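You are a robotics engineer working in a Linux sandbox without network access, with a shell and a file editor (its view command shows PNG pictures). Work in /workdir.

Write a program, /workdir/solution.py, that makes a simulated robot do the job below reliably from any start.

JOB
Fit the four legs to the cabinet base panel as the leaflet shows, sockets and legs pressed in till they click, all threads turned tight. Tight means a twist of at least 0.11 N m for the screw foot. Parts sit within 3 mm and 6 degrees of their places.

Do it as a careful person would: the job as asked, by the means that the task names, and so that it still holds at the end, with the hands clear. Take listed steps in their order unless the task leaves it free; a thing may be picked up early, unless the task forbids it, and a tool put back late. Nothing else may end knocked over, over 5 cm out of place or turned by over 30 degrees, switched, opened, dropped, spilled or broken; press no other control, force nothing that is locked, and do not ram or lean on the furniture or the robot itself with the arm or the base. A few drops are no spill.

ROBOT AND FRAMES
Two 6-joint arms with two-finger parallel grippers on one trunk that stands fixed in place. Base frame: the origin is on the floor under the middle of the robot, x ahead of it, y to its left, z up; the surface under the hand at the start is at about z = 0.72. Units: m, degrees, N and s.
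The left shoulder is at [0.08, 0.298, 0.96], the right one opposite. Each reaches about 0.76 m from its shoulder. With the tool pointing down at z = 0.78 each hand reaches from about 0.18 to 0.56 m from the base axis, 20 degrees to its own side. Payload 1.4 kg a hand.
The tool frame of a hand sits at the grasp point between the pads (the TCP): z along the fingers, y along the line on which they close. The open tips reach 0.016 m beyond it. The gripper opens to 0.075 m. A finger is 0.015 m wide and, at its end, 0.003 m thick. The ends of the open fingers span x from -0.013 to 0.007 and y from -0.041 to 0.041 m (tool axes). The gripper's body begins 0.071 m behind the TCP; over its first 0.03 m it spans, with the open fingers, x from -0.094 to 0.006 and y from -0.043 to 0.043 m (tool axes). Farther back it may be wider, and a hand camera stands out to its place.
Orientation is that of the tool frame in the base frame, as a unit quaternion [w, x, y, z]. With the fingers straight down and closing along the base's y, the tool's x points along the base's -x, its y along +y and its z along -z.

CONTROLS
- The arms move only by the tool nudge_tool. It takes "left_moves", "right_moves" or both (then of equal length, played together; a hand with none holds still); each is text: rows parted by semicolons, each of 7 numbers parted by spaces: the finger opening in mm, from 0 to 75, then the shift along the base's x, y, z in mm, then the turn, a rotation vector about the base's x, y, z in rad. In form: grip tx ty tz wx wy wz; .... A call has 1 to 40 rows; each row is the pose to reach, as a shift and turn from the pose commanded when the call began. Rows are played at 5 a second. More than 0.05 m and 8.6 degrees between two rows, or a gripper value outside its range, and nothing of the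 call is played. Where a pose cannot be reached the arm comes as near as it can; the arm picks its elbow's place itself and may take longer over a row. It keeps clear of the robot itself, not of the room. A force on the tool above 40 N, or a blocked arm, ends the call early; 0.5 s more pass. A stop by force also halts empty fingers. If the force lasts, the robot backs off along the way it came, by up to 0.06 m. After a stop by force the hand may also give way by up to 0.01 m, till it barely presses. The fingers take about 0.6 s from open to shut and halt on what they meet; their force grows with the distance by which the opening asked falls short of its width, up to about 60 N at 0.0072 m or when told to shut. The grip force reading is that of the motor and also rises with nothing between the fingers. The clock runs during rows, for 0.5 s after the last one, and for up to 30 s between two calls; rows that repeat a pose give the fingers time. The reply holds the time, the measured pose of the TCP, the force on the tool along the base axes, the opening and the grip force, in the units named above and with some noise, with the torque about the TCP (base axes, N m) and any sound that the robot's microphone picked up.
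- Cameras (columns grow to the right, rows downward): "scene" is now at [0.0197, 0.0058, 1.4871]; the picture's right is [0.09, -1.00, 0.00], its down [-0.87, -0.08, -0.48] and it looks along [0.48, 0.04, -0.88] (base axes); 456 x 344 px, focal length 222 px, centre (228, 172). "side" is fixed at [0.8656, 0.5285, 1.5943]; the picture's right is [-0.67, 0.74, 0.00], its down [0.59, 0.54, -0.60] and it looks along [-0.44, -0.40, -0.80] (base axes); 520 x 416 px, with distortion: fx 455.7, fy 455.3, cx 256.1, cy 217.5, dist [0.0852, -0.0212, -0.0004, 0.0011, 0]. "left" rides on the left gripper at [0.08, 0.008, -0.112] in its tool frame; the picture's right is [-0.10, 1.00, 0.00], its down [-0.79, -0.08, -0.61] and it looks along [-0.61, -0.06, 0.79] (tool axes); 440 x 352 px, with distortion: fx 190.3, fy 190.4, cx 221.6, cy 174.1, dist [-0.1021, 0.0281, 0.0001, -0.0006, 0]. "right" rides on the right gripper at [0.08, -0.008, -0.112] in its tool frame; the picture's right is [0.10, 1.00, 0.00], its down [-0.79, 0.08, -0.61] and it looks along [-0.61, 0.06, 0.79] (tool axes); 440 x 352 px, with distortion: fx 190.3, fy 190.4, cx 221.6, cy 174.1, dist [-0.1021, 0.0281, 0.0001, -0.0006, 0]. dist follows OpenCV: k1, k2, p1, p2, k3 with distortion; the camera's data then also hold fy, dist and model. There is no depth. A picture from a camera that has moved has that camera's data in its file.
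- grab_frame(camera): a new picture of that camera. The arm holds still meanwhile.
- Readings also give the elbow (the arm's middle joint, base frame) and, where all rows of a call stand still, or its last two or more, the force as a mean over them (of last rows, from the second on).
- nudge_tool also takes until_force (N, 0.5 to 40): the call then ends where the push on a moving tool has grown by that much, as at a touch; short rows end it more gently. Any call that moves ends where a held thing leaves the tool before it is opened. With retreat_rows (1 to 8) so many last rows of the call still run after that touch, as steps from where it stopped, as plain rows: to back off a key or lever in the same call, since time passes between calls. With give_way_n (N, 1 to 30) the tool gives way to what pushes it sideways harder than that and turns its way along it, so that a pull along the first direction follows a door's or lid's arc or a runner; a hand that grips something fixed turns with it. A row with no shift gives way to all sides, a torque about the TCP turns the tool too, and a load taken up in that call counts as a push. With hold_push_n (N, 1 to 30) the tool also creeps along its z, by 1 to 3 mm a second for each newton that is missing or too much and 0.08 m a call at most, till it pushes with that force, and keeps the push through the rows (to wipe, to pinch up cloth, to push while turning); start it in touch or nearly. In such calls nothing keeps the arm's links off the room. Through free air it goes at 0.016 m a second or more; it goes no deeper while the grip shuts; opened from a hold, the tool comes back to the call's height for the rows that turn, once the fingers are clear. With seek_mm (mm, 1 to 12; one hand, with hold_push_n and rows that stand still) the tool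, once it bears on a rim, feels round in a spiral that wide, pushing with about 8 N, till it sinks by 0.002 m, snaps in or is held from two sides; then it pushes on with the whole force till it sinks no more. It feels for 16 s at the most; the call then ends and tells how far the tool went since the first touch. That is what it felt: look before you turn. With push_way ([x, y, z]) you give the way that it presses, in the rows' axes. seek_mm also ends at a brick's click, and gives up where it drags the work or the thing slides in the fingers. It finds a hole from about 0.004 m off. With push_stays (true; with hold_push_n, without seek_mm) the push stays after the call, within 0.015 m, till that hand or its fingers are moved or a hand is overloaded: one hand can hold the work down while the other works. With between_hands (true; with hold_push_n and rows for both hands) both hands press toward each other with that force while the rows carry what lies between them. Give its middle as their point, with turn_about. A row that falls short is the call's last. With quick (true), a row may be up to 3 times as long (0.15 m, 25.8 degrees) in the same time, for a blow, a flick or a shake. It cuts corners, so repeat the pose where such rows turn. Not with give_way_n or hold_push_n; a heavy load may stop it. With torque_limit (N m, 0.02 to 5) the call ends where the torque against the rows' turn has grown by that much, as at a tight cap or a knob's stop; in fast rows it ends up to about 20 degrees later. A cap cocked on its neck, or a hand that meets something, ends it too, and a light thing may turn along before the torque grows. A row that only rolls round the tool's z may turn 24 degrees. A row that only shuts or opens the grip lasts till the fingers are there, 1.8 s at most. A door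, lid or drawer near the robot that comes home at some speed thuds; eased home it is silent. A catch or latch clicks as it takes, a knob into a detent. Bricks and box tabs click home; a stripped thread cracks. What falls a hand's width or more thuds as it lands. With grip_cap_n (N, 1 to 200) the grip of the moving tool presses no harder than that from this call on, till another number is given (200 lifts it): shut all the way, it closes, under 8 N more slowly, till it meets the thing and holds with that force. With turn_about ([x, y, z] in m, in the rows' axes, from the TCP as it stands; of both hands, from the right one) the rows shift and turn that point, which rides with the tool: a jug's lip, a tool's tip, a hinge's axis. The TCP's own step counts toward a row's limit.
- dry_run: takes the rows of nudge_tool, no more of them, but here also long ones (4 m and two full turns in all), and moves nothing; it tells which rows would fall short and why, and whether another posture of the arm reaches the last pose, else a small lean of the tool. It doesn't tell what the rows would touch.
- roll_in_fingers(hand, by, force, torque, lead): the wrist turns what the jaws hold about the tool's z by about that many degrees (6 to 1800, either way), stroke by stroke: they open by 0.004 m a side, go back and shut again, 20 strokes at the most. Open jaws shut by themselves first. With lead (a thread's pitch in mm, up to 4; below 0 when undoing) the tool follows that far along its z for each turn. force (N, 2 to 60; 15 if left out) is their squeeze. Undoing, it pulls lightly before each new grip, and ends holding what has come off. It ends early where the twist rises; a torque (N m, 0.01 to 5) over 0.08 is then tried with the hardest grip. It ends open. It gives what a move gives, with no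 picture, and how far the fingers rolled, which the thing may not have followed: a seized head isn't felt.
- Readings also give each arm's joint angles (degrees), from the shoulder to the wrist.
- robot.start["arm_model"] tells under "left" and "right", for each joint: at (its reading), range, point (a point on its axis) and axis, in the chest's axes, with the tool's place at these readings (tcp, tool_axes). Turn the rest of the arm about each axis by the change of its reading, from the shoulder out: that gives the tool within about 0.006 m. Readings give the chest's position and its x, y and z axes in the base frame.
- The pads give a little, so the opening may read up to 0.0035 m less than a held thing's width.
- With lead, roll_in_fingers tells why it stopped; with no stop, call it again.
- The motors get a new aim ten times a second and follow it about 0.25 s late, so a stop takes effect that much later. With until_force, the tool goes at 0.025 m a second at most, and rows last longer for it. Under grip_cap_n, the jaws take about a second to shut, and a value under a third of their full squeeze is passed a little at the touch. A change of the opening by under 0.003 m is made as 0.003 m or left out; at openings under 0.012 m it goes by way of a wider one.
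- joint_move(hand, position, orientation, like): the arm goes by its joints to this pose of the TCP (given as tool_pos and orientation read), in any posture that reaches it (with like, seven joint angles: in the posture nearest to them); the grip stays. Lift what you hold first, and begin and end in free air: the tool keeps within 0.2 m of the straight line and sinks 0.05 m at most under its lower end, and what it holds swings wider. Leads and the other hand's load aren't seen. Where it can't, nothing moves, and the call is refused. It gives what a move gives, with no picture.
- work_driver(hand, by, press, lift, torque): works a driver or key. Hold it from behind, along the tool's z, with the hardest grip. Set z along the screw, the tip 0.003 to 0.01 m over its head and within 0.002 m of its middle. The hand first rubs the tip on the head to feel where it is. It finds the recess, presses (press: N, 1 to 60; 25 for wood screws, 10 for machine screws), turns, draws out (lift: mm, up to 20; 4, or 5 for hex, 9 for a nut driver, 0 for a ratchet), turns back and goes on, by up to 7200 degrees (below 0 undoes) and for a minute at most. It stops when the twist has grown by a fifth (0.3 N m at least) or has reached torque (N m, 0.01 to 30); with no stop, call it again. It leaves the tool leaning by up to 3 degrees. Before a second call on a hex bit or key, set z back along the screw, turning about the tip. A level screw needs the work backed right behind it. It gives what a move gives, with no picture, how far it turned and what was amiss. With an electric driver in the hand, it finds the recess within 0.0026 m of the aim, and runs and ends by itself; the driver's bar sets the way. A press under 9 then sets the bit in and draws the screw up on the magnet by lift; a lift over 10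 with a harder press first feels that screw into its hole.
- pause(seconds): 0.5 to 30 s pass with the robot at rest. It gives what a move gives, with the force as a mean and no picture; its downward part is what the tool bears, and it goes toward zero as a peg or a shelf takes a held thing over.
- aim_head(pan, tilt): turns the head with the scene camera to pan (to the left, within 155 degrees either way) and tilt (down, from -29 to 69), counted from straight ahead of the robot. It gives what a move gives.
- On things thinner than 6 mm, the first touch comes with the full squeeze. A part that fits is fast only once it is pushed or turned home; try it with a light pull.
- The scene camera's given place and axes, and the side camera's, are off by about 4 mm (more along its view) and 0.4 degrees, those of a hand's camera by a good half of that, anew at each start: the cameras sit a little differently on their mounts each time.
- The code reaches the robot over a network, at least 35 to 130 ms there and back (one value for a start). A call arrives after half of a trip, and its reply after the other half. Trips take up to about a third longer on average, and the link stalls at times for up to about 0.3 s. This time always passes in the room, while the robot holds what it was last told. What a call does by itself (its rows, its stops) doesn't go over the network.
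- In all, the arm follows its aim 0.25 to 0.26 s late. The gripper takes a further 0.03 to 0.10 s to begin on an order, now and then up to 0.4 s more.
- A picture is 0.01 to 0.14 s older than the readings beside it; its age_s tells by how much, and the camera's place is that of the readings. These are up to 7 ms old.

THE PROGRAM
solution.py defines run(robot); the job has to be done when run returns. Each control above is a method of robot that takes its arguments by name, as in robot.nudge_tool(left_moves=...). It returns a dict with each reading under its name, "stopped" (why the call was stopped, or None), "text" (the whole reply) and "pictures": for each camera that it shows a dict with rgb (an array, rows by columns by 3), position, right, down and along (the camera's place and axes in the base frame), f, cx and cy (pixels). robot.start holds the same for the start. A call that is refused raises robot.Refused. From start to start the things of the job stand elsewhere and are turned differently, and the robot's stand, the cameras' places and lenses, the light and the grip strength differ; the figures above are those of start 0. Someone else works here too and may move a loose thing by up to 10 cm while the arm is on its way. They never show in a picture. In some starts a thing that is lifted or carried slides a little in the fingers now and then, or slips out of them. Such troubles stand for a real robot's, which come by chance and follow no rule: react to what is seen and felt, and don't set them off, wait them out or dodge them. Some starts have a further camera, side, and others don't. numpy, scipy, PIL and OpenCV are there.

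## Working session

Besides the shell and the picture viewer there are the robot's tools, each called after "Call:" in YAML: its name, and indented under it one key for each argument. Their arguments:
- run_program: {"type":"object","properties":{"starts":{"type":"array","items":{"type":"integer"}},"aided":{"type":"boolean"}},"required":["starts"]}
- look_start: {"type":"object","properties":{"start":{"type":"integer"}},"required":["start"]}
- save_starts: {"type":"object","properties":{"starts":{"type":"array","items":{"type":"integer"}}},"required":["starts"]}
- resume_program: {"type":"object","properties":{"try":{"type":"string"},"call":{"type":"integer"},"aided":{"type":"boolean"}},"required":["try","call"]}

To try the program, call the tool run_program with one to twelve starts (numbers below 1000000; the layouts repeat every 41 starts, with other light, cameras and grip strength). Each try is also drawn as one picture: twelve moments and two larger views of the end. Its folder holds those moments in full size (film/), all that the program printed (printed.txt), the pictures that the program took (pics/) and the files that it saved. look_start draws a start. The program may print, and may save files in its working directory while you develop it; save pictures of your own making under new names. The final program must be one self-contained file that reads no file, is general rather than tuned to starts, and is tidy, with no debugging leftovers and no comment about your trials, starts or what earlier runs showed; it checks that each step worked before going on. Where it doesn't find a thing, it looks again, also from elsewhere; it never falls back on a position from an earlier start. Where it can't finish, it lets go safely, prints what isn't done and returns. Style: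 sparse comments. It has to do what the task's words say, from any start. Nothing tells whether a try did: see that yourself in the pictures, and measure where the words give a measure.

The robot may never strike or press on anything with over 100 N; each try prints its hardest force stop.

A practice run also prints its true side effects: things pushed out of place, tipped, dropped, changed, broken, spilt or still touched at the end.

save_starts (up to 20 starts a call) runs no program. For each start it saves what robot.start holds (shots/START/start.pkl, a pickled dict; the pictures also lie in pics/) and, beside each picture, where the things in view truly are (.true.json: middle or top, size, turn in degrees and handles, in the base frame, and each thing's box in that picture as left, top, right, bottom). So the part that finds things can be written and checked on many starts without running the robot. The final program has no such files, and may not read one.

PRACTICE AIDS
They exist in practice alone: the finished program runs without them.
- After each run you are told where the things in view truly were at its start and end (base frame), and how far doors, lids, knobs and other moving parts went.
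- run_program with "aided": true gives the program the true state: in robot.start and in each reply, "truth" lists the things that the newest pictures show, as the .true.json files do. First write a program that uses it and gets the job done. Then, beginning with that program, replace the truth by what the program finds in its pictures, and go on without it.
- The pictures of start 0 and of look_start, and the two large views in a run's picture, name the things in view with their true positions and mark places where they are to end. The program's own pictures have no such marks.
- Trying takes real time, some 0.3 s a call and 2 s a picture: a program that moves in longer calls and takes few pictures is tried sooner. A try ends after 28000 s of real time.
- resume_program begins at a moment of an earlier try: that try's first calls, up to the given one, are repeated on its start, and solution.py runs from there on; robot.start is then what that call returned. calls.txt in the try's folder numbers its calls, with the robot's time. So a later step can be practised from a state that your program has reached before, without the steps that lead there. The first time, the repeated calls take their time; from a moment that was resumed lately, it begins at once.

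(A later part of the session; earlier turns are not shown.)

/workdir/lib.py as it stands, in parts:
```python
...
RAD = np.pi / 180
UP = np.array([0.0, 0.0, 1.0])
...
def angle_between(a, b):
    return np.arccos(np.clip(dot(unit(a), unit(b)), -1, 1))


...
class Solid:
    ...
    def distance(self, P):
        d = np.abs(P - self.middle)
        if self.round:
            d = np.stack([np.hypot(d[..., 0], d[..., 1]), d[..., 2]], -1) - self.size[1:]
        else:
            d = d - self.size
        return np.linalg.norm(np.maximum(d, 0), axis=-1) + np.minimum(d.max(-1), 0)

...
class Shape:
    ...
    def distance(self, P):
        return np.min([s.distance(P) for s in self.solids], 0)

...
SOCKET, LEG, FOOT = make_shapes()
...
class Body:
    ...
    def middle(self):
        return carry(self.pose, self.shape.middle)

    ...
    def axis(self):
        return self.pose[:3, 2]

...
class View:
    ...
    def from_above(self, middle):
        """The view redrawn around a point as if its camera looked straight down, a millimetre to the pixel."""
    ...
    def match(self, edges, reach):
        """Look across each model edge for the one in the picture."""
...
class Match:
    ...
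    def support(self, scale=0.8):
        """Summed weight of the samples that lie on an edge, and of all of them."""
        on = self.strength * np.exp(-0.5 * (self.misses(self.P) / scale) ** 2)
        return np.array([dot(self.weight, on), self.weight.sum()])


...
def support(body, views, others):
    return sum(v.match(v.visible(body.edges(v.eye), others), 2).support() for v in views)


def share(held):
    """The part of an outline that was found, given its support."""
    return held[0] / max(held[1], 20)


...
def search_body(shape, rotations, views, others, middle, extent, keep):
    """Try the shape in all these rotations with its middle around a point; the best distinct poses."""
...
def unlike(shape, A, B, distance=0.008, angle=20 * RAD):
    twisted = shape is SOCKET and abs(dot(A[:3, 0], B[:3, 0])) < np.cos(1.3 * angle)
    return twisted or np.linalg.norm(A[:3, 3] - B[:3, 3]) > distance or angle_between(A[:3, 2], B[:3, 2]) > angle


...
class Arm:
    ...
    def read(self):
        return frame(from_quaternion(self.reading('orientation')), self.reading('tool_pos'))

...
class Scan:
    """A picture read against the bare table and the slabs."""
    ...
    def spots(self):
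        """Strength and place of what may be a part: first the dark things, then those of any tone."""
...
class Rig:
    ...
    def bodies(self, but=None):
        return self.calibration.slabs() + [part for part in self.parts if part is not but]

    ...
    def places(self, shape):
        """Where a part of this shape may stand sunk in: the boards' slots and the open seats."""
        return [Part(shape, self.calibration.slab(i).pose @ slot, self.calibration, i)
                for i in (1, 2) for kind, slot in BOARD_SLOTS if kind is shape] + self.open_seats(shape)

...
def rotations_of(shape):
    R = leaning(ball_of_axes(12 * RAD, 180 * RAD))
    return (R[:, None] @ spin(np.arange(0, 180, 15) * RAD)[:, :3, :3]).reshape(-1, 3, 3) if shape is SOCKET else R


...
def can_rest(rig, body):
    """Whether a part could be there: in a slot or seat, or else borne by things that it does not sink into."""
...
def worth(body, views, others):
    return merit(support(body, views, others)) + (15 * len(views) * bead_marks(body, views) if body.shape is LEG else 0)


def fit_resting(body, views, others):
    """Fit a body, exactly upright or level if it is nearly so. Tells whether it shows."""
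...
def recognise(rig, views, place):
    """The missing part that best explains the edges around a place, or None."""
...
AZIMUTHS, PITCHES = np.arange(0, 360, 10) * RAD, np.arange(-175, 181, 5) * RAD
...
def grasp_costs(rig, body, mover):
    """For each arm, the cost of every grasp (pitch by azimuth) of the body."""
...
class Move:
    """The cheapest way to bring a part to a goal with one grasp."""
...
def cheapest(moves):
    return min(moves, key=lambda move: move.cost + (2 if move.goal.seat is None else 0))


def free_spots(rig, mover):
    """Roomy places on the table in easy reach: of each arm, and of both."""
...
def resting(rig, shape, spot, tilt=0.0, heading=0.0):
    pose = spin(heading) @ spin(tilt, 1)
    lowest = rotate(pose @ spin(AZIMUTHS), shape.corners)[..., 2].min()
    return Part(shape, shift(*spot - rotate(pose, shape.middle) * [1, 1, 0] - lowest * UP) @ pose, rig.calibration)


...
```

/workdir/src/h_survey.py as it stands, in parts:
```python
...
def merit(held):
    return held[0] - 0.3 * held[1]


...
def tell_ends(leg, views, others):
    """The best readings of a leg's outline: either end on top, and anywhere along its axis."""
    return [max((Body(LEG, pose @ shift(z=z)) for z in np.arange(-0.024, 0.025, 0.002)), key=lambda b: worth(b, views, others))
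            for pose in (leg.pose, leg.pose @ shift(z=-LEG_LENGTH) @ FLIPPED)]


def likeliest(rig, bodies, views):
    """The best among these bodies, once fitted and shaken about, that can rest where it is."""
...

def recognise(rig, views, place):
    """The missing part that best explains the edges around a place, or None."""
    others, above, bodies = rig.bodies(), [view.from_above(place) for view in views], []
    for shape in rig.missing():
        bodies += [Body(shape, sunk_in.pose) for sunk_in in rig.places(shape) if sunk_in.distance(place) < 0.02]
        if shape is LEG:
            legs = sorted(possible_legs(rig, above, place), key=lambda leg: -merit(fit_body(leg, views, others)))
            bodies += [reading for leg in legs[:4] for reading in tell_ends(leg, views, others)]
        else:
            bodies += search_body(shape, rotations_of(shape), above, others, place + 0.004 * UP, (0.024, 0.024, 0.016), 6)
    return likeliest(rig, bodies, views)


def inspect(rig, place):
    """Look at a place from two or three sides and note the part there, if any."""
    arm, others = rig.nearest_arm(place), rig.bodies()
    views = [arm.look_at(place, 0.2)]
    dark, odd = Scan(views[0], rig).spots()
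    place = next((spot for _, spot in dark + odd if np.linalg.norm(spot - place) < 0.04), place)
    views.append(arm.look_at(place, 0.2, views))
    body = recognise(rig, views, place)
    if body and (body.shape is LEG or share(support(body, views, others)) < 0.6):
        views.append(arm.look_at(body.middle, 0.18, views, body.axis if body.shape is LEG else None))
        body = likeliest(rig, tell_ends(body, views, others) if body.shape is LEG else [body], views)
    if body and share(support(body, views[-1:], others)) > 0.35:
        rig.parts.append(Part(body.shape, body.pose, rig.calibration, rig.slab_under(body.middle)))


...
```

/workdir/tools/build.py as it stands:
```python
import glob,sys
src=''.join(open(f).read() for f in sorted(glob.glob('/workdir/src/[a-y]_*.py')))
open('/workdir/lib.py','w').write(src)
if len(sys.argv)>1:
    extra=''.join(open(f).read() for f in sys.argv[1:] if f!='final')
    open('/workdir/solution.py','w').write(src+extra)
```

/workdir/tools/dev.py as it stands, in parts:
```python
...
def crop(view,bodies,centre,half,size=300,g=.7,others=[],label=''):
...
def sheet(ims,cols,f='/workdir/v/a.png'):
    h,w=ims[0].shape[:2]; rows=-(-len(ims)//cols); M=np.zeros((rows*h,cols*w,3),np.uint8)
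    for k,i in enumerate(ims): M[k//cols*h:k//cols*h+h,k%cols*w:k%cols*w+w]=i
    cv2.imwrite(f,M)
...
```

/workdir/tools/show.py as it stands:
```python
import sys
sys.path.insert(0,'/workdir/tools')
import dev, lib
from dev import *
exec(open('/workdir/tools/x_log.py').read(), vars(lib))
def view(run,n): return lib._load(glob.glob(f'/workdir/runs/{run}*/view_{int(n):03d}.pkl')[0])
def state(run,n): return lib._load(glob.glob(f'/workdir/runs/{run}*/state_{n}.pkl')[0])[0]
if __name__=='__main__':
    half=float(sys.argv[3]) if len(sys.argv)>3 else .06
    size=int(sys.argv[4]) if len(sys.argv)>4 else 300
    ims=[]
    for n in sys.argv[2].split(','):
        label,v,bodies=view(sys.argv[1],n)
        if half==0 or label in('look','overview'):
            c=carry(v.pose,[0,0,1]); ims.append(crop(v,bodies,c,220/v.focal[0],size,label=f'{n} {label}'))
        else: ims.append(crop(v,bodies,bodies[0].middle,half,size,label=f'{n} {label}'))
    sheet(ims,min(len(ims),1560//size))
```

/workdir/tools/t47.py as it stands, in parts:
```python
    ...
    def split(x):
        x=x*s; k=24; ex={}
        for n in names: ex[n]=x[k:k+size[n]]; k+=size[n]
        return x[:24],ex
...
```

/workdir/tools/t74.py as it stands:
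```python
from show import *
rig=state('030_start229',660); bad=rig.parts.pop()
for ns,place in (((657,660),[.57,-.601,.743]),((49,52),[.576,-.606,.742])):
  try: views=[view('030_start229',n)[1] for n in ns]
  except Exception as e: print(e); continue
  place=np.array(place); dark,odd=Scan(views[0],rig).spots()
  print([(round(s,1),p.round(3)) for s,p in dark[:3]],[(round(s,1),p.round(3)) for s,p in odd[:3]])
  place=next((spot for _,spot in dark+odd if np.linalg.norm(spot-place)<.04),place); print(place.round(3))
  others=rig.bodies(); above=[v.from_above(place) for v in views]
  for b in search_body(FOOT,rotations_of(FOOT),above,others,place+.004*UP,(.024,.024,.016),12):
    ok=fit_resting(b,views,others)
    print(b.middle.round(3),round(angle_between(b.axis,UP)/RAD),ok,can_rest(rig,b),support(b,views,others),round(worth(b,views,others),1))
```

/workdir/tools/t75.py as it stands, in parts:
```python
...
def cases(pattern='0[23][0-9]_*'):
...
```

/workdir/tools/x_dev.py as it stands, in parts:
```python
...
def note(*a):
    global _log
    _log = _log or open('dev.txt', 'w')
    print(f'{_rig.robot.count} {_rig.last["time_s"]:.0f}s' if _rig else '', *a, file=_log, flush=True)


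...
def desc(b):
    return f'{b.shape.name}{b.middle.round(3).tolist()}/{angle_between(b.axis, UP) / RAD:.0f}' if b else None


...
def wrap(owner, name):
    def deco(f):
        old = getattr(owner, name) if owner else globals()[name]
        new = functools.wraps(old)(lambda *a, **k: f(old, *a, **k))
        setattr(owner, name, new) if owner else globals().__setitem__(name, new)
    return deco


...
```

View /workdir/v/a.png

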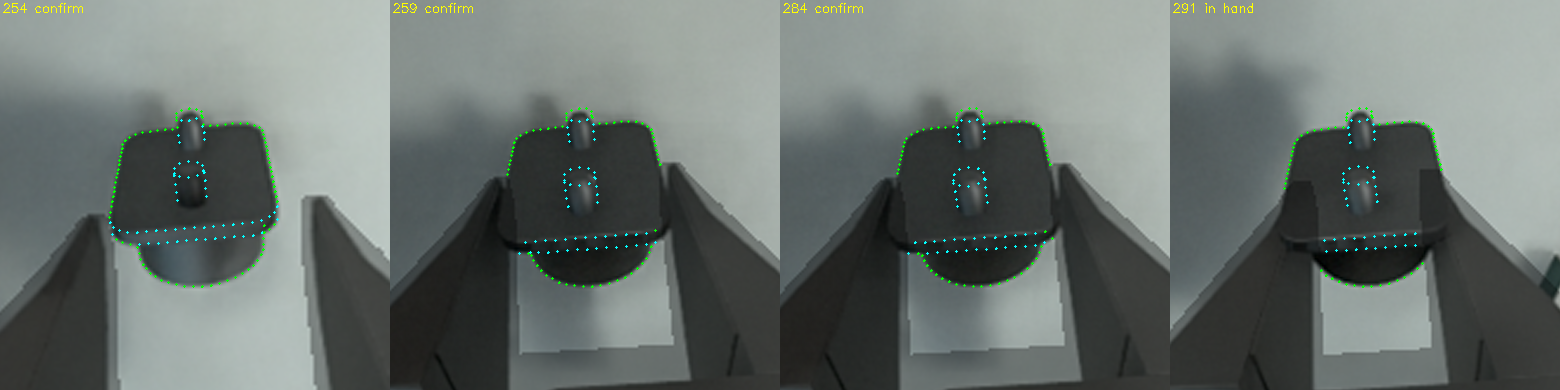

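```bash
cd /workdir/tools; cat > t86.py <<'E'
from t75 import *
for run,n,vs,st,place,kind,est,true,tilt in cases('028_start196'):
    if n!=1172: continue
    rig=state(run,st); shape=FOOT
    rig.parts=[p for p in rig.parts if np.linalg.norm(p.middle-est)>.01]; rig.missing=lambda:[shape]
    views=[view(run,c)[1] for c in vs]; print(vs)
    dark,odd=Scan(views[0],rig).spots(); place=next((s for _,s in dark+odd if np.linalg.norm(s-place)<.04),place); print(place)
    others=rig.bodies(); above=[v.from_above(place) for v in views]
    B=[Body(shape,s.pose) for s in rig.places(shape) if s.distance(place)<.02]
    B+=search_body(FOOT,rotations_of(FOOT),above,others,place+.004*UP,(.024,.024,.016),6)
    ims=[]
    for b in B:
        ok=fit_resting(b,views,others)
        print(b.middle.round(3),round(angle_between(b.axis,UP)/RAD),ok,can_rest(rig,b),support(b,views,others),round(worth(b,views,others),1))
    b=lib.recognise(rig,views,place)
    sheet([crop(v,[x],x.middle,.05,380) for x in (B[0],b) for v in views],4)
E
python3 t86.py
```

```text
[1168, 1172]
[ 0.45 -0.35  0.77]
[ 0.46 -0.34  0.75] 0 True True [124.35 134.21] 84.1
[ 0.42 -0.35  0.75] 101 False True [ 47.28 139.27] 5.5
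[ 0.46 -0.34  0.75] 0 True True [124.35 134.21] 84.1
[ 0.46 -0.34  0.77] 175 True True [141.21 183.82] 86.1
[ 0.46 -0.34  0.77] 154 True False [114.97 181.24] 60.6
[ 0.46 -0.35  0.77] 167 True True [113.53 167.32] 63.3
[ 0.42 -0.34  0.75] 71 False False [ 36.09 127.19] -2.1
```

View /workdir/v/a.png

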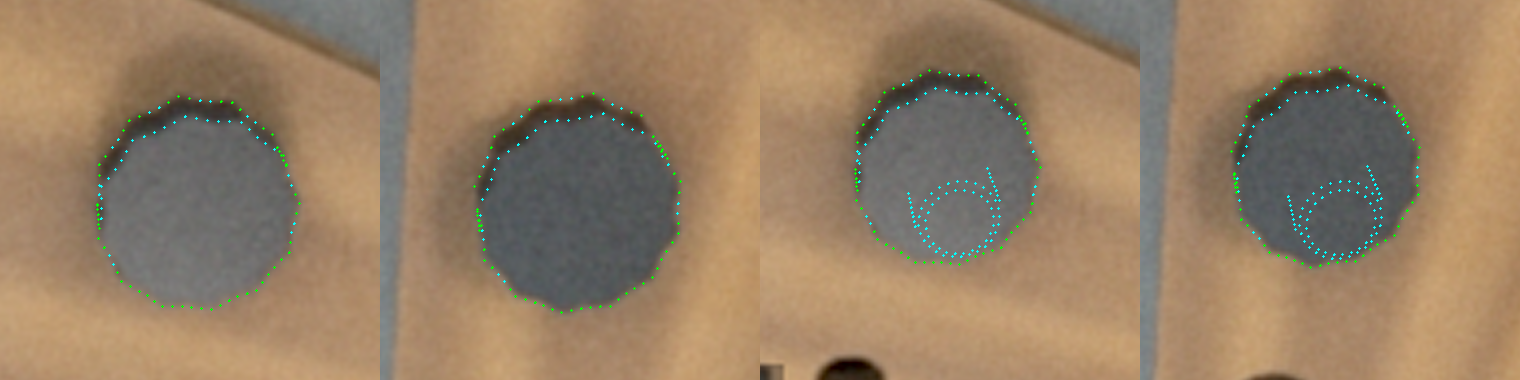

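```bash
cd /workdir; python3 - <<'E'
p='src/h_survey.py'; s=open(p).read()
s=s.replace('held[0] - 0.3 * held[1]','held[0] - 0.42 * held[1]')
s=s.replace('''    if body and (body.shape is LEG or share(support(body, views, others)) < 0.6):
        views.append(arm.look_at(body.middle, 0.18, views, body.axis if body.shape is LEG else None))
        body = likeliest(rig, tell_ends(body, views, others) if body.shape is LEG else [body], views)
''','''    if body and body.shape is LEG:
        views.append(arm.look_at(body.middle, 0.18, views, body.axis))
        body = likeliest(rig, tell_ends(body, views, others), views)
    elif body and share(support(body, views, others)) < 0.7:
        views.append(arm.look_at(body.middle, 0.18, views))
        body = recognise(rig, views, place, [body])
''')
s=s.replace('''def recognise(rig, views, place):
    """The missing part that best explains the edges around a place, or None."""
    others, above, bodies = rig.bodies(), [view.from_above(place) for view in views], []
''','''def recognise(rig, views, place, guesses=()):
    """The missing part that best explains the edges around a place, or None."""
    others, above, bodies = rig.bodies(), [view.from_above(place) for view in views], list(guesses)
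''')
open(p,'w').write(s)
E
python3 tools/build.py; cd tools; cat > t87.py <<'E'
# replay whole inspections (any shape, also those that found nothing) with recorded views
from show import *
import re,os
def cases():
    for f in sorted(glob.glob('/workdir/runs/0[23][0-9]_*/dev.txt')):
        run=f.split('/')[3]
        if run[:3] not in sys.argv[2].split(','): continue
        L=open(f).read().split('\n'); states=[int(m.group(1)) for l in L if (m:=re.search(r'-- state (\d+)',l))]
        calls=sorted(int(os.path.basename(p)[5:-4]) for p in glob.glob(f'/workdir/runs/{run}/view_*.pkl')); prev=0; seen=set(); miss=[]
        for l in L:
            m=re.match(r'(\d+) \d+s (inspect|overview|places|-- state|  push|  confirm|  in hand)',l)
            if not m: continue
            n=int(m.group(1))
            k=re.search(r'inspect \[(.*?)\] (?:(foot|socket|leg)\[(.*?)\]/(\d+) ([\d.]+) TRUE\[(.*?)\] tilt (\d+))?',l)
            if k:
                vs=[c for c in calls if prev<c<=n]; st=[s for s in states if s>=n]; place=np.array(eval(k.group(1)))
                key=tuple((place*50).round())
                if st and 2<=len(vs)<=3 and key not in seen:
                    seen.add(key); yield run,n,vs,st[0],place,k.group(2),k.group(2) and np.array(eval(k.group(3)))
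            prev=n
out=[]
for i,(run,n,vs,st,place,kind,est) in enumerate(cases()):
    if i%2!=int(sys.argv[1]): continue
    rig=state(run,st); old=None
    if kind:
        near=[p for p in rig.parts if np.linalg.norm(p.middle-est)<.01]
        if not near: continue
        old=near[0]; rig.parts.remove(old)
    rig.missing=lambda:[SOCKET,LEG,FOOT]
    V=[view(run,c)[1] for c in vs]; it=iter(V); used=[]
    def look_at(self,*a,**k):
        used.append(next(it,V[-1])); return used[-1]
    lib.Arm.look_at=look_at; k=len(rig.parts); t0=time.time()
    lib.inspect(rig,place); b=rig.parts[-1] if len(rig.parts)>k else None
    d=lambda b:b and f'{b.shape.name}{b.middle.round(3)}/{angle_between(b.axis,UP)/RAD:.0f} {share(support(b,V,rig.bodies(b))):.2f}'
    same=(b is None and old is None) or (b and old and b.shape is old.shape and not unlike(b.shape,b.pose,old.pose,.004,6*RAD))
    out.append((bool(same),len(used)))
    if not same: print(run,n,'views',len(V),len(used),'was',d(old),'now',d(b),flush=True)
print(len(out),np.mean(out,0))
E
(python3 t87.py 0 027,029,030 > /tmp/r0.txt 2>&1 &) ; python3 t87.py 1 027,029,030 > /tmp/r1.txt 2>&1; cat /tmp/r0.txt /tmp/r1.txt
```

```text
Still running in the background as job /tmp/bash_jobs.1000/1adada176045 (pid 11589).
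```

```bash
sleep 20; cat /tmp/r0.txt /tmp/r1.txt; pgrep -f t87
```

```text
029_start218 1002 views 2 3 was None now leg[ 0.61 -0.18  0.73]/90 0.62
029_start218 1565 views 2 3 was None now foot[ 0.6  -0.15  0.77]/128 0.69
029_start218 1921 views 2 3 was None now socket[ 0.39 -0.14  0.76]/166 0.48
029_start218 3240 views 3 3 was None now leg[0.61 0.15 0.74]/90 0.61
029_start227 47 views 2 2 was foot[ 0.56 -0.48  0.74]/48 0.47 now foot[ 0.56 -0.48  0.74]/56 0.80
030_start229 660 views 2 3 was foot[ 0.58 -0.62  0.75]/124 0.56 now leg[ 0.54 -0.59  0.75]/106 0.64
/workdir/lib.py:1331: RuntimeWarning: invalid value encountered in log
  bands = np.log(sample(view.grey, q) + 8).reshape(-1, 4, 6).mean(2)
029_start218 654 views 2 3 was None now leg[0.44 0.17 0.76]/81 0.63
029_start218 670 views 2 3 was None now leg[ 0.61 -0.16  0.73]/90 0.71
029_start218 979 views 2 3 was None now leg[ 0.61 -0.17  0.73]/90 0.66
029_start218 3196 views 3 3 was None now socket[0.62 0.14 0.75]/38 0.58
030_start229 55 views 3 3 was foot[ 0.56 -0.61  0.75]/95 0.47 now foot[ 0.58 -0.6   0.74]/56 0.66
113 [0.96 2.14]
11595
```

```bash
cd /workdir/tools; grep -n "inspect" ../runs/030_start229/dev.txt | cut -c1-160; python3 t74.py | sed 's/np.float64//g'; python3 show.py 030_start229 657,660,49,52 0.07 380
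```

```text
5:27 47s inspect [0.436, -0.266, 0.756] socket[0.441, -0.266, 0.757]/0 0.87 TRUE[-0.3 -0.3 -0.1] tilt 0 est 0.0
6:36 70s inspect [0.406, 0.111, 0.742] socket[0.406, 0.108, 0.743]/28 0.95 TRUE[-0.2  0.3 -0.2] tilt 29 est 28.2
7:43 88s inspect [0.59, 0.119, 0.742] socket[0.584, 0.12, 0.756]/0 0.90 TRUE[-0.1 -0.1  0.3] tilt 0 est 0.0
9:55 117s inspect [0.576, -0.606, 0.742] foot[0.565, -0.609, 0.748]/95 0.38 TRUE[ 13.6   3.1 -11.2] tilt 55 est 94.9
147:660 1022s inspect [0.57, -0.601, 0.743] foot[0.578, -0.622, 0.749]/124 0.63 TRUE[ -0.2  16.5 -11.7] tilt 55 est 124.1
155:701 1088s inspect [0.35, -0.455, 0.743] foot[0.349, -0.461, 0.738]/180 0.84 TRUE[-1.5 -0.6 -0.4] tilt 180 est 180.0
207:1002 1602s inspect [0.35, -0.455, 0.742] foot[0.351, -0.449, 0.745]/90 0.91 TRUE[-1.6  0.8 -0.8] tilt 90 est 89.7
[(np.float32(2.7), array([ 0.57, -0.61,  0.74]))] [(np.float32(5.2), array([ 0.57, -0.61,  0.74])), (np.float32(2.5), array([ 0.41, -0.51,  0.74]))]
[ 0.57 -0.61  0.74]
[ 0.58 -0.6   0.73] 48 True True [ 84.36 132.67] 28.6
[ 0.58 -0.6   0.73] 53 True True [ 95.46 145.51] 34.3
[ 0.58 -0.62  0.75] 124 True True [105.9  174.82] 32.5
[ 0.57 -0.61  0.75] 146 False False [ 79.68 188.43] 0.5
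[ 0.57 -0.61  0.74] 118 True False [ 91.92 191.38] 11.5
[ 0.57 -0.61  0.75] 132 True True [ 85.54 183.8 ] 8.3
[ 0.57 -0.6   0.74] 107 True True [100.4 195.4] 18.3
[ 0.58 -0.61  0.75] 109 True True [ 79.91 163.41] 11.3
[ 0.57 -0.61  0.75] 143 True True [ 99.53 202.91] 14.3
[ 0.58 -0.61  0.74] 84 True False [ 81.67 170.59] 10.0
[ 0.58 -0.61  0.74] 70 True True [ 80.26 174.76] 6.9
[ 0.58 -0.62  0.73] 133 True False [ 87.39 171.94] 15.2
list index out of rangeTraceback (most recent call last):
  File "/workdir/tools/show.py", line 13, in <module>
    label,v,bodies=view(sys.argv[1],n)
                   ~~~~^^^^^^^^^^^^^^^
  File "/workdir/tools/show.py", line 6, in view
    def view(run,n): return lib._load(glob.glob(f'/workdir/runs/{run}*/view_{int(n):03d}.pkl')[0])
                                      ~~~~~~~~~~~~~~~~~~~~~~~~~~~~~~~~~~~~~~~~~~~~~~~~~~~~~~~~^^^
IndexError: list index out of range
```

View /workdir/v/a.png

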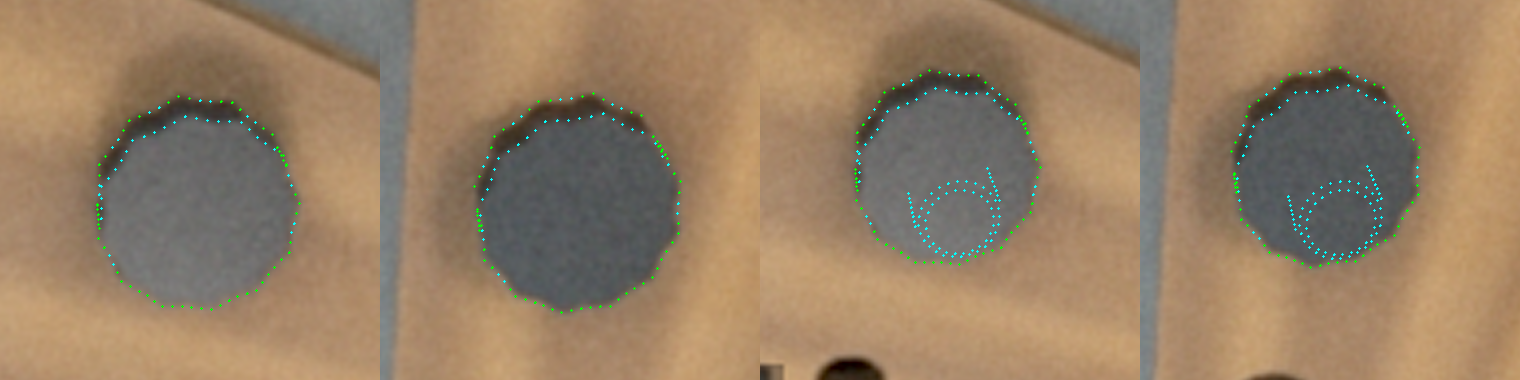

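```bash
cd /workdir; cat /tmp/r0.txt | tail -2; cat tools/dev_build.sh; cat /tmp/push.py; sed -n '120,260p' tools/x_dev.py
```

```text
030_start229 660 views 2 3 was foot[ 0.58 -0.62  0.75]/124 0.56 now leg[ 0.54 -0.59  0.75]/106 0.64
113 [0.95 2.21]
#!/bin/bash
# usage: dev_build.sh [folder call]
cd /workdir
if [ -n "$1" ]; then echo "RESUME = ('$1', $2)" > /tmp/resume.py; else echo "RESUME = None" > /tmp/resume.py; fi
python3 tools/build.py tools/x_log.py /tmp/resume.py tools/x_dev.py $EXTRA


PATIENCE = 14
_pushed = []


@wrap(None, 'plan')
def _(old, rig, shape):
    if len(_pushed) < 2:
        for part in rig.parts:
            if part.seat is None and not rig.place_of(part) and part.shape not in _pushed:
                _pushed.append(part.shape)
                push = Push(rig, part)
                note('FORCED push', desc(part), push.cost)
                if push.cost < DEAR:
                    note('PLAN push', push.arm.side, desc(push.part), f'cost {push.cost:.2f}', push.path[[0, -1], :3, 3].round(3).tolist())
                    return push
    return old(rig, shape)

@wrap(None, 'confirm')
def _(old, arm, part):
    p0 = part.pose
    try:
        ok = old(arm, part)
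        h = support(part, _last_view, arm.rig.bodies(part))
        note('  confirm', ok, f'{share(h):.2f}/{h[1]:.0f}', mg(p0, part.pose), true_rel(part))
        return ok
    finally:
        keep('confirm', _last_view[0], [part])


@wrap(None, 'look_in_hand')
def _(old, arm, *a):
    p0 = arm.held.pose
    try:
        ok = old(arm, *a)
        h = support(Body(arm.held.shape, _last_view[0].tool @ arm.held.pose), _last_view, arm.rig.bodies())
        note('  in hand', ok, f'{share(h):.2f}/{h[1]:.0f}', mg(p0, arm.held.pose), f'w {arm.opening * 1000:.1f}', shares(_last_view[0]), true_rel(Body(arm.held.shape, arm.pose @ arm.held.pose)))
        return ok
    finally:
        if arm.held:
            keep('in hand', _last_view[0], [Body(arm.held.shape, _last_view[0].tool @ arm.held.pose)])


_goal = [None]


@wrap(None, 'set_in')
def _(old, arm, goal):
    _goal[0] = goal
    old(arm, goal)


@wrap(None, 'set_down')
def _(old, arm, goal):
    _goal[0] = goal
    old(arm, goal)


@wrap(None, 'push_down')
def _(old, arm, force, rows, **k):
    if not arm.held or _goal[0] is None:
        note('  push (empty)', force)
        return old(arm, force, rows, **k)
    before = mg(_goal[0].pose, arm.pose @ arm.held.pose)
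    r = old(arm, force, rows, **k)
    note('  push', force, k or '', before[:3], '->', mg(_goal[0].pose, arm.pose @ arm.held.pose), 'F', arm.reading('contact_force'))
    return r


@wrap(None, 'lean')
def _(old, arm, posture, give, before, force):
    r = old(arm, posture, give, before, force)
    note('  lean', force, mg(_goal[0].pose, arm.pose @ arm.held.pose), 'F', arm.reading('contact_force'), 'M', arm.reading('moment'))
    return r


@wrap(None, 'best_stroke')
def _(old, rig, foot):
    r = old(rig, foot)
    note('STROKE', r[0].side, np.round(np.array(r[1:]) / RAD))
    return r


@wrap(None, 'twist')
def _(old, arm, foot, angle, step, torque, *a):
    r = old(arm, foot, angle, step, torque, *a)
    T = things()
    t = [t for t in T if 'foot' in t['name'] and np.linalg.norm(np.array(t['centre']) - foot.middle) < 0.03]
    note('  twist', round(foot.turned / RAD), 'by', round(r[0] / RAD, 1), r[1], 'M', arm.reading('moment'), 'F', arm.reading('contact_force'), f'w {arm.opening * 1000:.1f}',
         'panel', (arm.rig.calibration.x[1:4] * [1000, 1000, 1 / RAD]).round(1), [(x['centre'], x['yaw'], x['tilt']) for x in t], [(d * angle * 1000).round(1) for d in a])
    return r


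@wrap(None, 'thread_left')
def _(old, arm, foot):
    r = old(arm, foot)
    note('  thread left', round(r / RAD), f'{share(support(foot, _last_view, arm.rig.bodies(foot))):.2f}')
    return r


@wrap(None, 'comes_free')
def _(old, arm):
    r = old(arm)
    note('  comes free', r, shares(_last_view[0]))
    return r


@wrap(None, 'advance')
def _(old, rig):
    _dump((rig, {}), f'state_{rig.robot.count}.pkl')
    note('-- state', rig.robot.count, f'real {time.time() - _t0:.0f}')
    try:
        return old(rig)
    except Exception as e:
        note('SETBACK', repr(e))
        raise


_t0 = time.time()
PATIENCE = 8


def run(robot):
    global _rig
    import pickle
    np.set_printoptions(suppress=True, precision=2, linewidth=200)
    r = Logged(robot)
    try:
        if RESUME:
            _rig = restore(r, *RESUME)[0]
            _rig.last = robot.start
        else:
            _rig = Rig(r)
        work(_rig)
    finally:
        note('END', f'real {time.time() - _t0:.0f}')
        pickle.dump([(n, k, {a: b for a, b in o.items() if a != 'pictures'} if isinstance(o, dict) else o) for n, k, o in r.log], open('log.pkl', 'wb'))
```

```bash
cd /workdir; cat > /tmp/flip.py <<'E'


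_flipped = []


@wrap(None, 'plan')
def _(old, rig, shape):
    if shape is not SOCKET or sum(p.fast for p in rig.parts) >= 3:
        raise SystemExit
    if not _flipped and FLIP:
        _flipped.append(1)
        part = [p for p in rig.parts if p.shape is SOCKET and p.axis[2] < 0][0]
        pick = grasp_costs(rig, part, part)
        moves = []
        for spot in free_spots(rig, part):
            for heading in AZIMUTHS[::4]:
                rest = resting(rig, shape, spot, 165 * RAD, heading)
                moves.append(Move(rig, part, rest, pick, grasp_costs(rig, rest, part), np.zeros(36)))
        m = cheapest(moves)
        note('FORCED', m.cost, desc(m.goal))
        return m
    return old(rig, shape)
E
(echo; echo; echo "FLIP = True"; cat /tmp/flip.py) > /tmp/flip1.py; EXTRA=/tmp/flip1.py tools/dev_build.sh /workdir/runs/030_start239 211; grep -n "def restore" -A12 tools/x_log.py
```

```text
60:def restore(robot, folder, call):
61-    robot.offset = call
62-    return _load(f'/workdir/runs/{folder}/state_{call}.pkl', robot)
63-
64-
65-def logged(job):
66-    def run(robot):
67-        import pickle
68-        np.set_printoptions(suppress=True, precision=2, linewidth=200)
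69-        r = Logged(robot)
70-        try:
71-            job(r)
72-        finally:
```

Call:
resume_program:
  try: "runs/030_start239"
  call: 211
  aided: true

```text
start 239: the program crashed; ended at 383 s after 0 calls; force stops 0; side effects: none; picture: runs/031_start239/film.png
truly, at the start (base frame, m): cabinet base panel middle [0.482, -0.165, 0.729], turned -89.0 degrees; leg socket middle [0.354, 0.083, 0.742], turned 125.0 degrees; leg socket middle [0.505, 0.107, 0.756], turned 0.0 degrees; leg socket middle [0.475, -0.641, 0.743], turned 180.0 degrees; leg socket middle [0.419, -0.29, 0.757], turned 50.0 degrees; cabinet leg middle [0.425, 0.283, 0.767], turned 0.0 degrees; cabinet leg middle [0.505, 0.283, 0.767], turned 0.0 degrees; cabinet leg middle [0.505, -0.583, 0.767], turned 180.0 degrees; cabinet leg middle [0.549, -0.65, 0.736], turned 110.0 degrees; screw foot middle [0.425, 0.195, 0.744], turned 0.0 degrees; screw foot middle [0.505, 0.195, 0.744], turned 0.0 degrees; screw foot middle [0.505, -0.495, 0.744], turned -180.0 degrees; screw foot middle [0.425, -0.495, 0.744], turned -180.0 degrees; lighting board middle [0.485, 0.665, 0.767], turned 180.0 degrees; green plug middle [0.37, 0.638, 0.738], turned -180.0 degrees; blue plug middle [0.33, 0.638, 0.738], turned 180.0 degrees
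truly, at the end (base frame, m): cabinet base panel middle [0.483, -0.165, 0.729], turned -89.0 degrees; leg socket middle [0.542, -0.033, 0.747], turned -89.0 degrees; leg socket middle [0.505, 0.107, 0.756], turned 0.0 degrees; leg socket middle [0.28, -0.01, 0.745], turned -82.0 degrees; leg socket middle [0.419, -0.29, 0.757], turned 50.0 degrees; cabinet leg middle [0.425, 0.283, 0.767], turned 0.0 degrees; cabinet leg middle [0.505, 0.283, 0.767], turned 0.0 degrees; cabinet leg middle [0.505, -0.583, 0.767], turned -180.0 degrees; cabinet leg middle [0.549, -0.65, 0.736], turned 110.0 degrees; screw foot middle [0.425, 0.195, 0.744], turned 0.0 degrees; screw foot middle [0.505, 0.195, 0.744], turned 0.0 degrees; screw foot middle [0.505, -0.495, 0.744], turned -180.0 degrees; screw foot middle [0.425, -0.495, 0.744], turned -180.0 degrees; pine parts board middle [0.465, 0.195, 0.733], turned 0.0 degrees; blue plug middle [0.18, 0.638, 0.738], turned -180.0 degrees; blue plug middle [0.33, 0.638, 0.738], turned 180.0 degrees
Traceback (most recent call last):
  File "solution.py", line 2368, in run
    _rig = restore(r, *RESUME)[0]
           ~~~~~~~^^^^^^^^^^^^
  File "solution.py", line 2123, in restore
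    return _load(f'/workdir/runs/{folder}/state_{call}.pkl', robot)
  File "solution.py", line 2113, in _load
    return U(open(path, 'rb')).load()
             ~~~~^^^^^^^^^^^^
FileNotFoundError: [Errno 2] No such file or directory: '/workdir/runs//workdir/runs/030_start239/state_211.pkl'
```

```bash
cd /workdir; EXTRA=/tmp/flip1.py tools/dev_build.sh 030_start239 211
```

```text
(no output)
```

Call:
resume_program:
  try: "runs/030_start239"
  call: 211
  aided: true

```text
start 239: the program ran to its end; ended at 612 s after 122 calls; force stops 0; side effects: none; picture: runs/032_start239/film.png
truly, at the start (base frame, m): cabinet base panel middle [0.482, -0.165, 0.729], turned -89.0 degrees; leg socket middle [0.354, 0.083, 0.742], turned 125.0 degrees; leg socket middle [0.505, 0.107, 0.756], turned 0.0 degrees; leg socket middle [0.475, -0.641, 0.743], turned 180.0 degrees; leg socket middle [0.419, -0.29, 0.757], turned 50.0 degrees; cabinet leg middle [0.425, 0.283, 0.767], turned 0.0 degrees; cabinet leg middle [0.505, 0.283, 0.767], turned 0.0 degrees; cabinet leg middle [0.505, -0.583, 0.767], turned 180.0 degrees; cabinet leg middle [0.549, -0.65, 0.736], turned 110.0 degrees; screw foot middle [0.425, 0.195, 0.744], turned 0.0 degrees; screw foot middle [0.505, 0.195, 0.744], turned 0.0 degrees; screw foot middle [0.505, -0.495, 0.744], turned -180.0 degrees; screw foot middle [0.425, -0.495, 0.744], turned -180.0 degrees; lighting board middle [0.485, 0.665, 0.767], turned 180.0 degrees; green plug middle [0.37, 0.638, 0.738], turned -180.0 degrees; blue plug middle [0.33, 0.638, 0.738], turned 180.0 degrees
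truly, at the end (base frame, m): cabinet base panel middle [0.483, -0.165, 0.729], turned -89.0 degrees; leg socket middle [0.542, -0.034, 0.747], turned -89.0 degrees; leg socket middle [0.418, -0.037, 0.747], turned -88.0 degrees; leg socket middle [0.259, -0.008, 0.739], turned 40.0 degrees; leg socket middle [0.424, -0.296, 0.747], turned 92.0 degrees; cabinet leg middle [0.425, 0.283, 0.767], turned 0.0 degrees; cabinet leg middle [0.505, 0.283, 0.767], turned 0.0 degrees; cabinet leg middle [0.505, -0.583, 0.767], turned -180.0 degrees; cabinet leg middle [0.549, -0.65, 0.736], turned 110.0 degrees; screw foot middle [0.425, 0.195, 0.744], turned 0.0 degrees; screw foot middle [0.505, 0.195, 0.744], turned 0.0 degrees; screw foot middle [0.505, -0.495, 0.744], turned -180.0 degrees; screw foot middle [0.425, -0.495, 0.744], turned -180.0 degrees; brown parts board middle [0.465, -0.495, 0.733], turned -180.0 degrees; cabinet leaflet middle [0.729, -0.26, 0.853], turned -92.0 degrees; blue plug middle [0.18, 0.638, 0.738], turned -180.0 degrees
```

```bash
cd /workdir; cut -c1-170 runs/032_start239/dev.txt | grep -v "state\|lean" | head -80
```

```text
211 383s FORCED 3.4737186876056203 socket[0.26, -0.005, 0.744]/165
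216 404s   look 0:0.96/135 2:0.59/13
216 404s   confirm True 0.89/94 [ 0.4  0.2 -0.4  0.3  0.3 -0.5] TRUE[-2.2 -0.7 -0.5] tilt 109 est 108.8
225 413s   confirm True 0.93/69 [ 0.5 -0.3 -0.1  0.3  0.2 -0.2] TRUE[-2.4 -0.5 -0.4] tilt 109 est 109.2
232 420s   in hand True 0.82/51 [-0.4  0.3 -0.3 -0.2 -0.   0.2] w 45.0 0:0.95/135 TRUE[-3.1 -1.1 -0.7] tilt 109 est 109.2
235 426s   in hand True 0.86/51 [-0.  0.  0.  0. -0. -0.] w 45.0 0:0.98/31 TRUE[-1.  -1.8 -1.5] tilt 164 est 164.7
240 434s   push 2  [-0.1 -0.1  4.5] -> [-1.5 -2.3  0.7 -0.9  0.8  0.2] F [ 1.2 -0.7  2.9]
252 454s inspect [0.26, -0.005, 0.743] socket[0.257, -0.008, 0.74]/180 0.86 TRUE[-2.  -1.3 -0.6] tilt 180 est 180.0
252 454s PLAN left socket[0.503, 0.108, 0.757]/0 -> 3 socket[0.415, -0.036, 0.748]/0 cost 0.10 pitch 10 tool tilts [10, 10] cpu 24.1
257 494s   confirm True 0.89/133 [-0.1 -0.4  0.1 -0.  -0.  -0.4] TRUE[-2.3  0.6  0.1] tilt 0 est 0.0
264 502s   confirm True 0.84/126 [ 0.   0.  -0.2  0.  -0.   0.2] TRUE[-2.3  0.5  0.2] tilt 0 est 0.0
270 508s   in hand True 0.87/90 [ 0.3  0.3  0.2  0.  -0.  -0. ] w 40.5 0:0.92/109 1:0.84/70 TRUE[-2.4  0.5  0.3] tilt 0 est 0.1
274 514s   in hand True 0.87/90 [ 0.  -0.   0.   0.  -0.   0.1] w 40.5 0:0.95/141 TRUE[-1.3  0.7  0.4] tilt 0 est 0.3
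277 517s   look 0:0.95/126 1:0.54/11
277 517s   in hand True 0.85/90 [ 0.  0.  0. -0.  0. -0.] w 40.5 0:0.95/126 1:0.54/11 TRUE[-1.2  1.2  0.5] tilt 0 est 0.2
282 524s   push 4  [-0.1  0.1 12.7] -> [ 0.9 -0.3  0.  -0.  -0.1  0. ] F [-2.4  2.   6. ]
283 526s   ! {} None snap [-2.2, 1.4, 19.5]
288 532s   push 1  [ 1.2 -0.4 -1. ] -> [ 1.1 -0.7 -0.8 -0.3 -0.1 -0.3] F [-1.   1.2  3.8]
292 536s PLAN right socket[0.417, -0.289, 0.757]/0 -> 1 socket[0.422, -0.296, 0.748]/0 cost 0.00 pitch 0 tool tilts [0, 0] cpu 22.9
298 572s   confirm True 0.85/138 [ 0.6  0.4  0.5  0.  -0.   0. ] TRUE[ 0.9 -0.7 -0.3] tilt 0 est 0.0
307 581s   confirm True 0.79/133 [ 0.2  0.2 -0.5  0.  -0.   0. ] TRUE[ 0.7 -1.   0.2] tilt 0 est 0.0
312 586s   look 0:0.99/126 1:0.31/7 2:0.74/72
312 586s   in hand True 0.77/88 [-0.1 -0.1 -0.1  0.   0.  -0.1] w 39.5 0:0.99/126 1:0.31/7 2:0.74/72 TRUE[ 1.1 -2.1  0.1] tilt 0 est 0.2
315 589s   in hand True 0.79/88 [ 0.  -0.   0.  -0.  -0.   0.1] w 39.5 0:0.99/103 2:0.94/35 TRUE[ 2.2 -1.6 -0.1] tilt 0 est 0.5
318 592s   in hand True 0.79/88 [ 0.   0.1  0.   0.   0.  -0.1] w 39.5 0:0.99/99 2:0.98/34 TRUE[ 2.3 -1.1  0.5] tilt 0 est 0.2
322 598s   push 4  [-0.2  0.2 13.2] -> [-1.1  0.8  0.2 -0.   0.4  0.1] F [-3.9 -0.5  6.2]
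323 599s   ! {} None snap [3.6, 2.3, 17.6]
328 606s   push 1  [-1.  -0.4 -0.8] -> [-1.  -0.5 -1.  -0.5  0.5 -0.1] F [-5.5  0.9  4.7]
333 611s END real 243
```

```bash
cd /workdir; ls runs/032_start239/state*; tail -2 runs/032_start239/calls.txt | cut -c1-100; (echo; echo; echo "FLIP = False"; sed 's/ or sum(p.fast for p in rig.parts) >= 3//' /tmp/flip.py) > /tmp/flip0.py; EXTRA=/tmp/flip0.py tools/dev_build.sh 032_start239 333
```

```text
runs/032_start239/state_211.pkl
runs/032_start239/state_252.pkl
runs/032_start239/state_292.pkl
runs/032_start239/state_333.pkl
332 610.4 s nudge_tool
333 611.4 s pause
```

Call:
resume_program:
  try: "runs/032_start239"
  call: 333
  aided: true

```text
start 239: the program ran to its end; ended at 849 s after 132 calls; force stops 0; side effects: none; picture: runs/033_start239/film.png
truly, at the start (base frame, m): cabinet base panel middle [0.482, -0.165, 0.729], turned -89.0 degrees; leg socket middle [0.354, 0.083, 0.742], turned 125.0 degrees; leg socket middle [0.505, 0.107, 0.756], turned 0.0 degrees; leg socket middle [0.475, -0.641, 0.743], turned 180.0 degrees; leg socket middle [0.419, -0.29, 0.757], turned 50.0 degrees; cabinet leg middle [0.425, 0.283, 0.767], turned 0.0 degrees; cabinet leg middle [0.505, 0.283, 0.767], turned 0.0 degrees; cabinet leg middle [0.505, -0.583, 0.767], turned 180.0 degrees; cabinet leg middle [0.549, -0.65, 0.736], turned 110.0 degrees; screw foot middle [0.425, 0.195, 0.744], turned 0.0 degrees; screw foot middle [0.505, 0.195, 0.744], turned 0.0 degrees; screw foot middle [0.505, -0.495, 0.744], turned -180.0 degrees; screw foot middle [0.425, -0.495, 0.744], turned -180.0 degrees; lighting board middle [0.485, 0.665, 0.767], turned 180.0 degrees; green plug middle [0.37,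 0.638, 0.738], turned -180.0 degrees; blue plug middle [0.33, 0.638, 0.738], turned 180.0 degrees
truly, at the end (base frame, m): cabinet base panel middle [0.483, -0.165, 0.729], turned -89.0 degrees; leg socket middle [0.542, -0.033, 0.747], turned -89.0 degrees; leg socket middle [0.418, -0.037, 0.747], turned -88.0 degrees; leg socket middle [0.548, -0.293, 0.747], turned -90.0 degrees; leg socket middle [0.424, -0.297, 0.747], turned 92.0 degrees; cabinet leg middle [0.425, 0.283, 0.767], turned 0.0 degrees; cabinet leg middle [0.505, 0.283, 0.767], turned 0.0 degrees; cabinet leg middle [0.505, -0.583, 0.767], turned -180.0 degrees; cabinet leg middle [0.549, -0.65, 0.736], turned 110.0 degrees; screw foot middle [0.425, 0.195, 0.744], turned 0.0 degrees; screw foot middle [0.505, 0.195, 0.744], turned 0.0 degrees; screw foot middle [0.505, -0.495, 0.744], turned -180.0 degrees; screw foot middle [0.425, -0.495, 0.744], turned -180.0 degrees; cabinet leaflet middle [0.729, -0.26, 0.853], turned -92.0 degrees; brown parts board middle [0.465, -0.495, 0.733], turned -180.0 degrees; blue plug middle [0.18, 0.638, 0.738], turned -180.0 degrees
```

```bash
cd /workdir; cut -c1-170 runs/033_start239/dev.txt | grep -v "state\|lean" | head -80
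```

```text
333 611s PLAN left socket[0.257, -0.008, 0.74]/180 -> None socket[0.26, 0.04, 0.751]/108 cost 7.97 pitch 145 tool tilts [35, 37] cpu 24.0
339 648s   confirm True 0.96/83 [ 0.1  0.1  0.  -0.   0.   0.4] TRUE[-2.4 -1.5 -0.5] tilt 180 est 180.0
346 656s   confirm True 0.88/70 [ 0.1 -0.1 -0.2 -0.  -0.   0. ] TRUE[-2.5 -1.3 -0.3] tilt 180 est 180.0
351 661s   in hand True 0.92/51 [ 0.4  0.2  0.3 -0.2  0.   0.3] w 45.0 0:0.98/45 TRUE[-1.5 -1.7  0.7] tilt 180 est 179.8
354 668s   in hand True 0.94/51 [ 0.  0.  0.  0.  0. -0.] w 45.0 0:0.89/204 1:0.88/18 2:0.90/30 TRUE[-3.3 -0.1  0.1] tilt 109 est 108.2
358 674s   push 2  [ 0.7 -0.   5.1] -> [ 0.8 -1.4 -4.9 -0.1 -0.  -0.2] F [-1.6  1.2  5.7]
368 688s inspect [0.26, 0.04, 0.743] socket[0.26, 0.04, 0.746]/109 0.88 TRUE[-2.2 -1.9 -0.8] tilt 109 est 109.2
368 688s PLAN left socket[0.26, 0.04, 0.746]/109 -> None socket[0.26, -0.005, 0.748]/35 cost 2.10 pitch 85 tool tilts [24, 50] cpu 9.0
371 707s   confirm True 0.88/92 [-0.3 -0.  -0.4  0.2  0.1 -0. ] TRUE[-2.  -1.9 -0.5] tilt 109 est 109.4
376 712s   confirm True 0.83/82 [ 0.2 -0.2 -0.4 -0.3  0.1 -0. ] TRUE[-2.1 -1.7  0. ] tilt 109 est 109.2
381 718s   in hand True 0.81/69 [-1.2  0.3 -0.8  0.2 -0.   0. ] w 39.5 0:0.93/74 1:0.82/47 TRUE[-2.4 -0.  -0.4] tilt 109 est 109.1
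384 723s   in hand True 0.80/69 [ 0.  0.  0.  0. -0. -0.] w 39.5 0:0.85/211 2:0.62/42 TRUE[-3.7 -0.4  0.2] tilt 36 est 35.2
388 730s   push 2  [-0.3  0.1  4.7] -> [ 2.5 -4.9 -1.1 -1.4 -1.  -0.2] F [-2.   1.8  6. ]
400 751s inspect [0.26, -0.005, 0.743] socket[0.255, 0.008, 0.739]/25 0.90 TRUE[-2.1 -1.6 -0.3] tilt 26 est 25.3
400 751s PLAN right socket[0.255, 0.008, 0.739]/25 -> None socket[0.26, -0.56, 0.74]/0 cost 1.01 pitch -40 tool tilts [16, 40] cpu 1.6
403 761s   confirm True 0.87/148 [-0.  -0.8  0.1  0.4 -0.  -0.1] TRUE[-2.1 -0.9 -0.5] tilt 26 est 25.4
408 766s   confirm True 0.85/110 [-0.5  0.6  0.8  0.   0.3  0.2] TRUE[-1.6 -1.6 -1.2] tilt 26 est 25.1
415 774s   in hand True 0.91/81 [ 0.2 -0.2  0.1 -0.1 -0.   0.1] w 40.5 0:0.93/19 1:0.94/34 TRUE[-1.  -1.3 -1.3] tilt 26 est 25.0
418 781s   in hand True 0.95/81 [ 0.  0. -0.  0. -0. -0.] w 40.5 2:0.99/51 TRUE[ 4.  -1.6 -1. ] tilt 1 est 0.6
422 787s   push 2  [-0.1 -0.6  4.7] -> [ 3.6 -1.   0.2  0.2 -2.1  0.2] F [0.  1.9 5.3]
432 802s inspect [0.26, -0.56, 0.743] socket[0.267, -0.56, 0.741]/0 0.90 TRUE[ 2.5 -2.6 -0.7] tilt 0 est 0.0
432 802s PLAN right socket[0.267, -0.56, 0.741]/0 -> 0 socket[0.547, -0.292, 0.748]/0 cost 0.00 pitch 0 tool tilts [0, 0] cpu 0.6
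435 812s   confirm True 0.90/138 [-0.  -0.5  0.   0.  -0.  -0.2] TRUE[ 2.4 -2.1 -0.7] tilt 0 est 0.0
440 818s   confirm True 0.89/131 [ 0.3 -0.2 -0.4 -0.  -0.  -0.3] TRUE[ 2.1 -1.9 -0.3] tilt 0 est 0.0
445 823s   in hand True 0.81/89 [-0.8 -0.2 -0.5  0.  -0.  -1.4] w 39.5 2:0.99/53 TRUE[ 2.3 -0.6 -0.5] tilt 1 est 0.3
448 828s   in hand True 0.83/89 [-0.1 -0.   0.   0.  -0.  -0.1] w 39.5 0:0.95/122 2:0.84/50 TRUE[ 1.8  1.6 -0.7] tilt 0 est 0.6
451 830s   in hand True 0.82/89 [-0.  -0.   0.   0.  -0.   0.1] w 39.5 0:0.94/106 2:0.79/39 TRUE[ 0.9  1.5 -1.1] tilt 1 est 0.2
455 836s   push 4  [-0.3  0.2 13.6] -> [-0.3 -0.5  0.6 -0.1  0.1 -0.1] F [ 2.  -0.7  6.7]
456 838s   ! {} None snap [-5.8, -0.9, 18.4]
461 844s   push 1  [-0.1  0.2 -0.3] -> [-0.1  0.1 -0.3  0.4  0.3  0.2] F [ 2.5 -1.1  3.9]
465 849s END real 469
```

```bash
cd /workdir; cp -r src bak/src_1610; tools/dev_build.sh; df -h /workdir | tail -1; du -sh runs
```

```text
/dev/vda        252G   12G   70G  15% /
9.6G	runs
```

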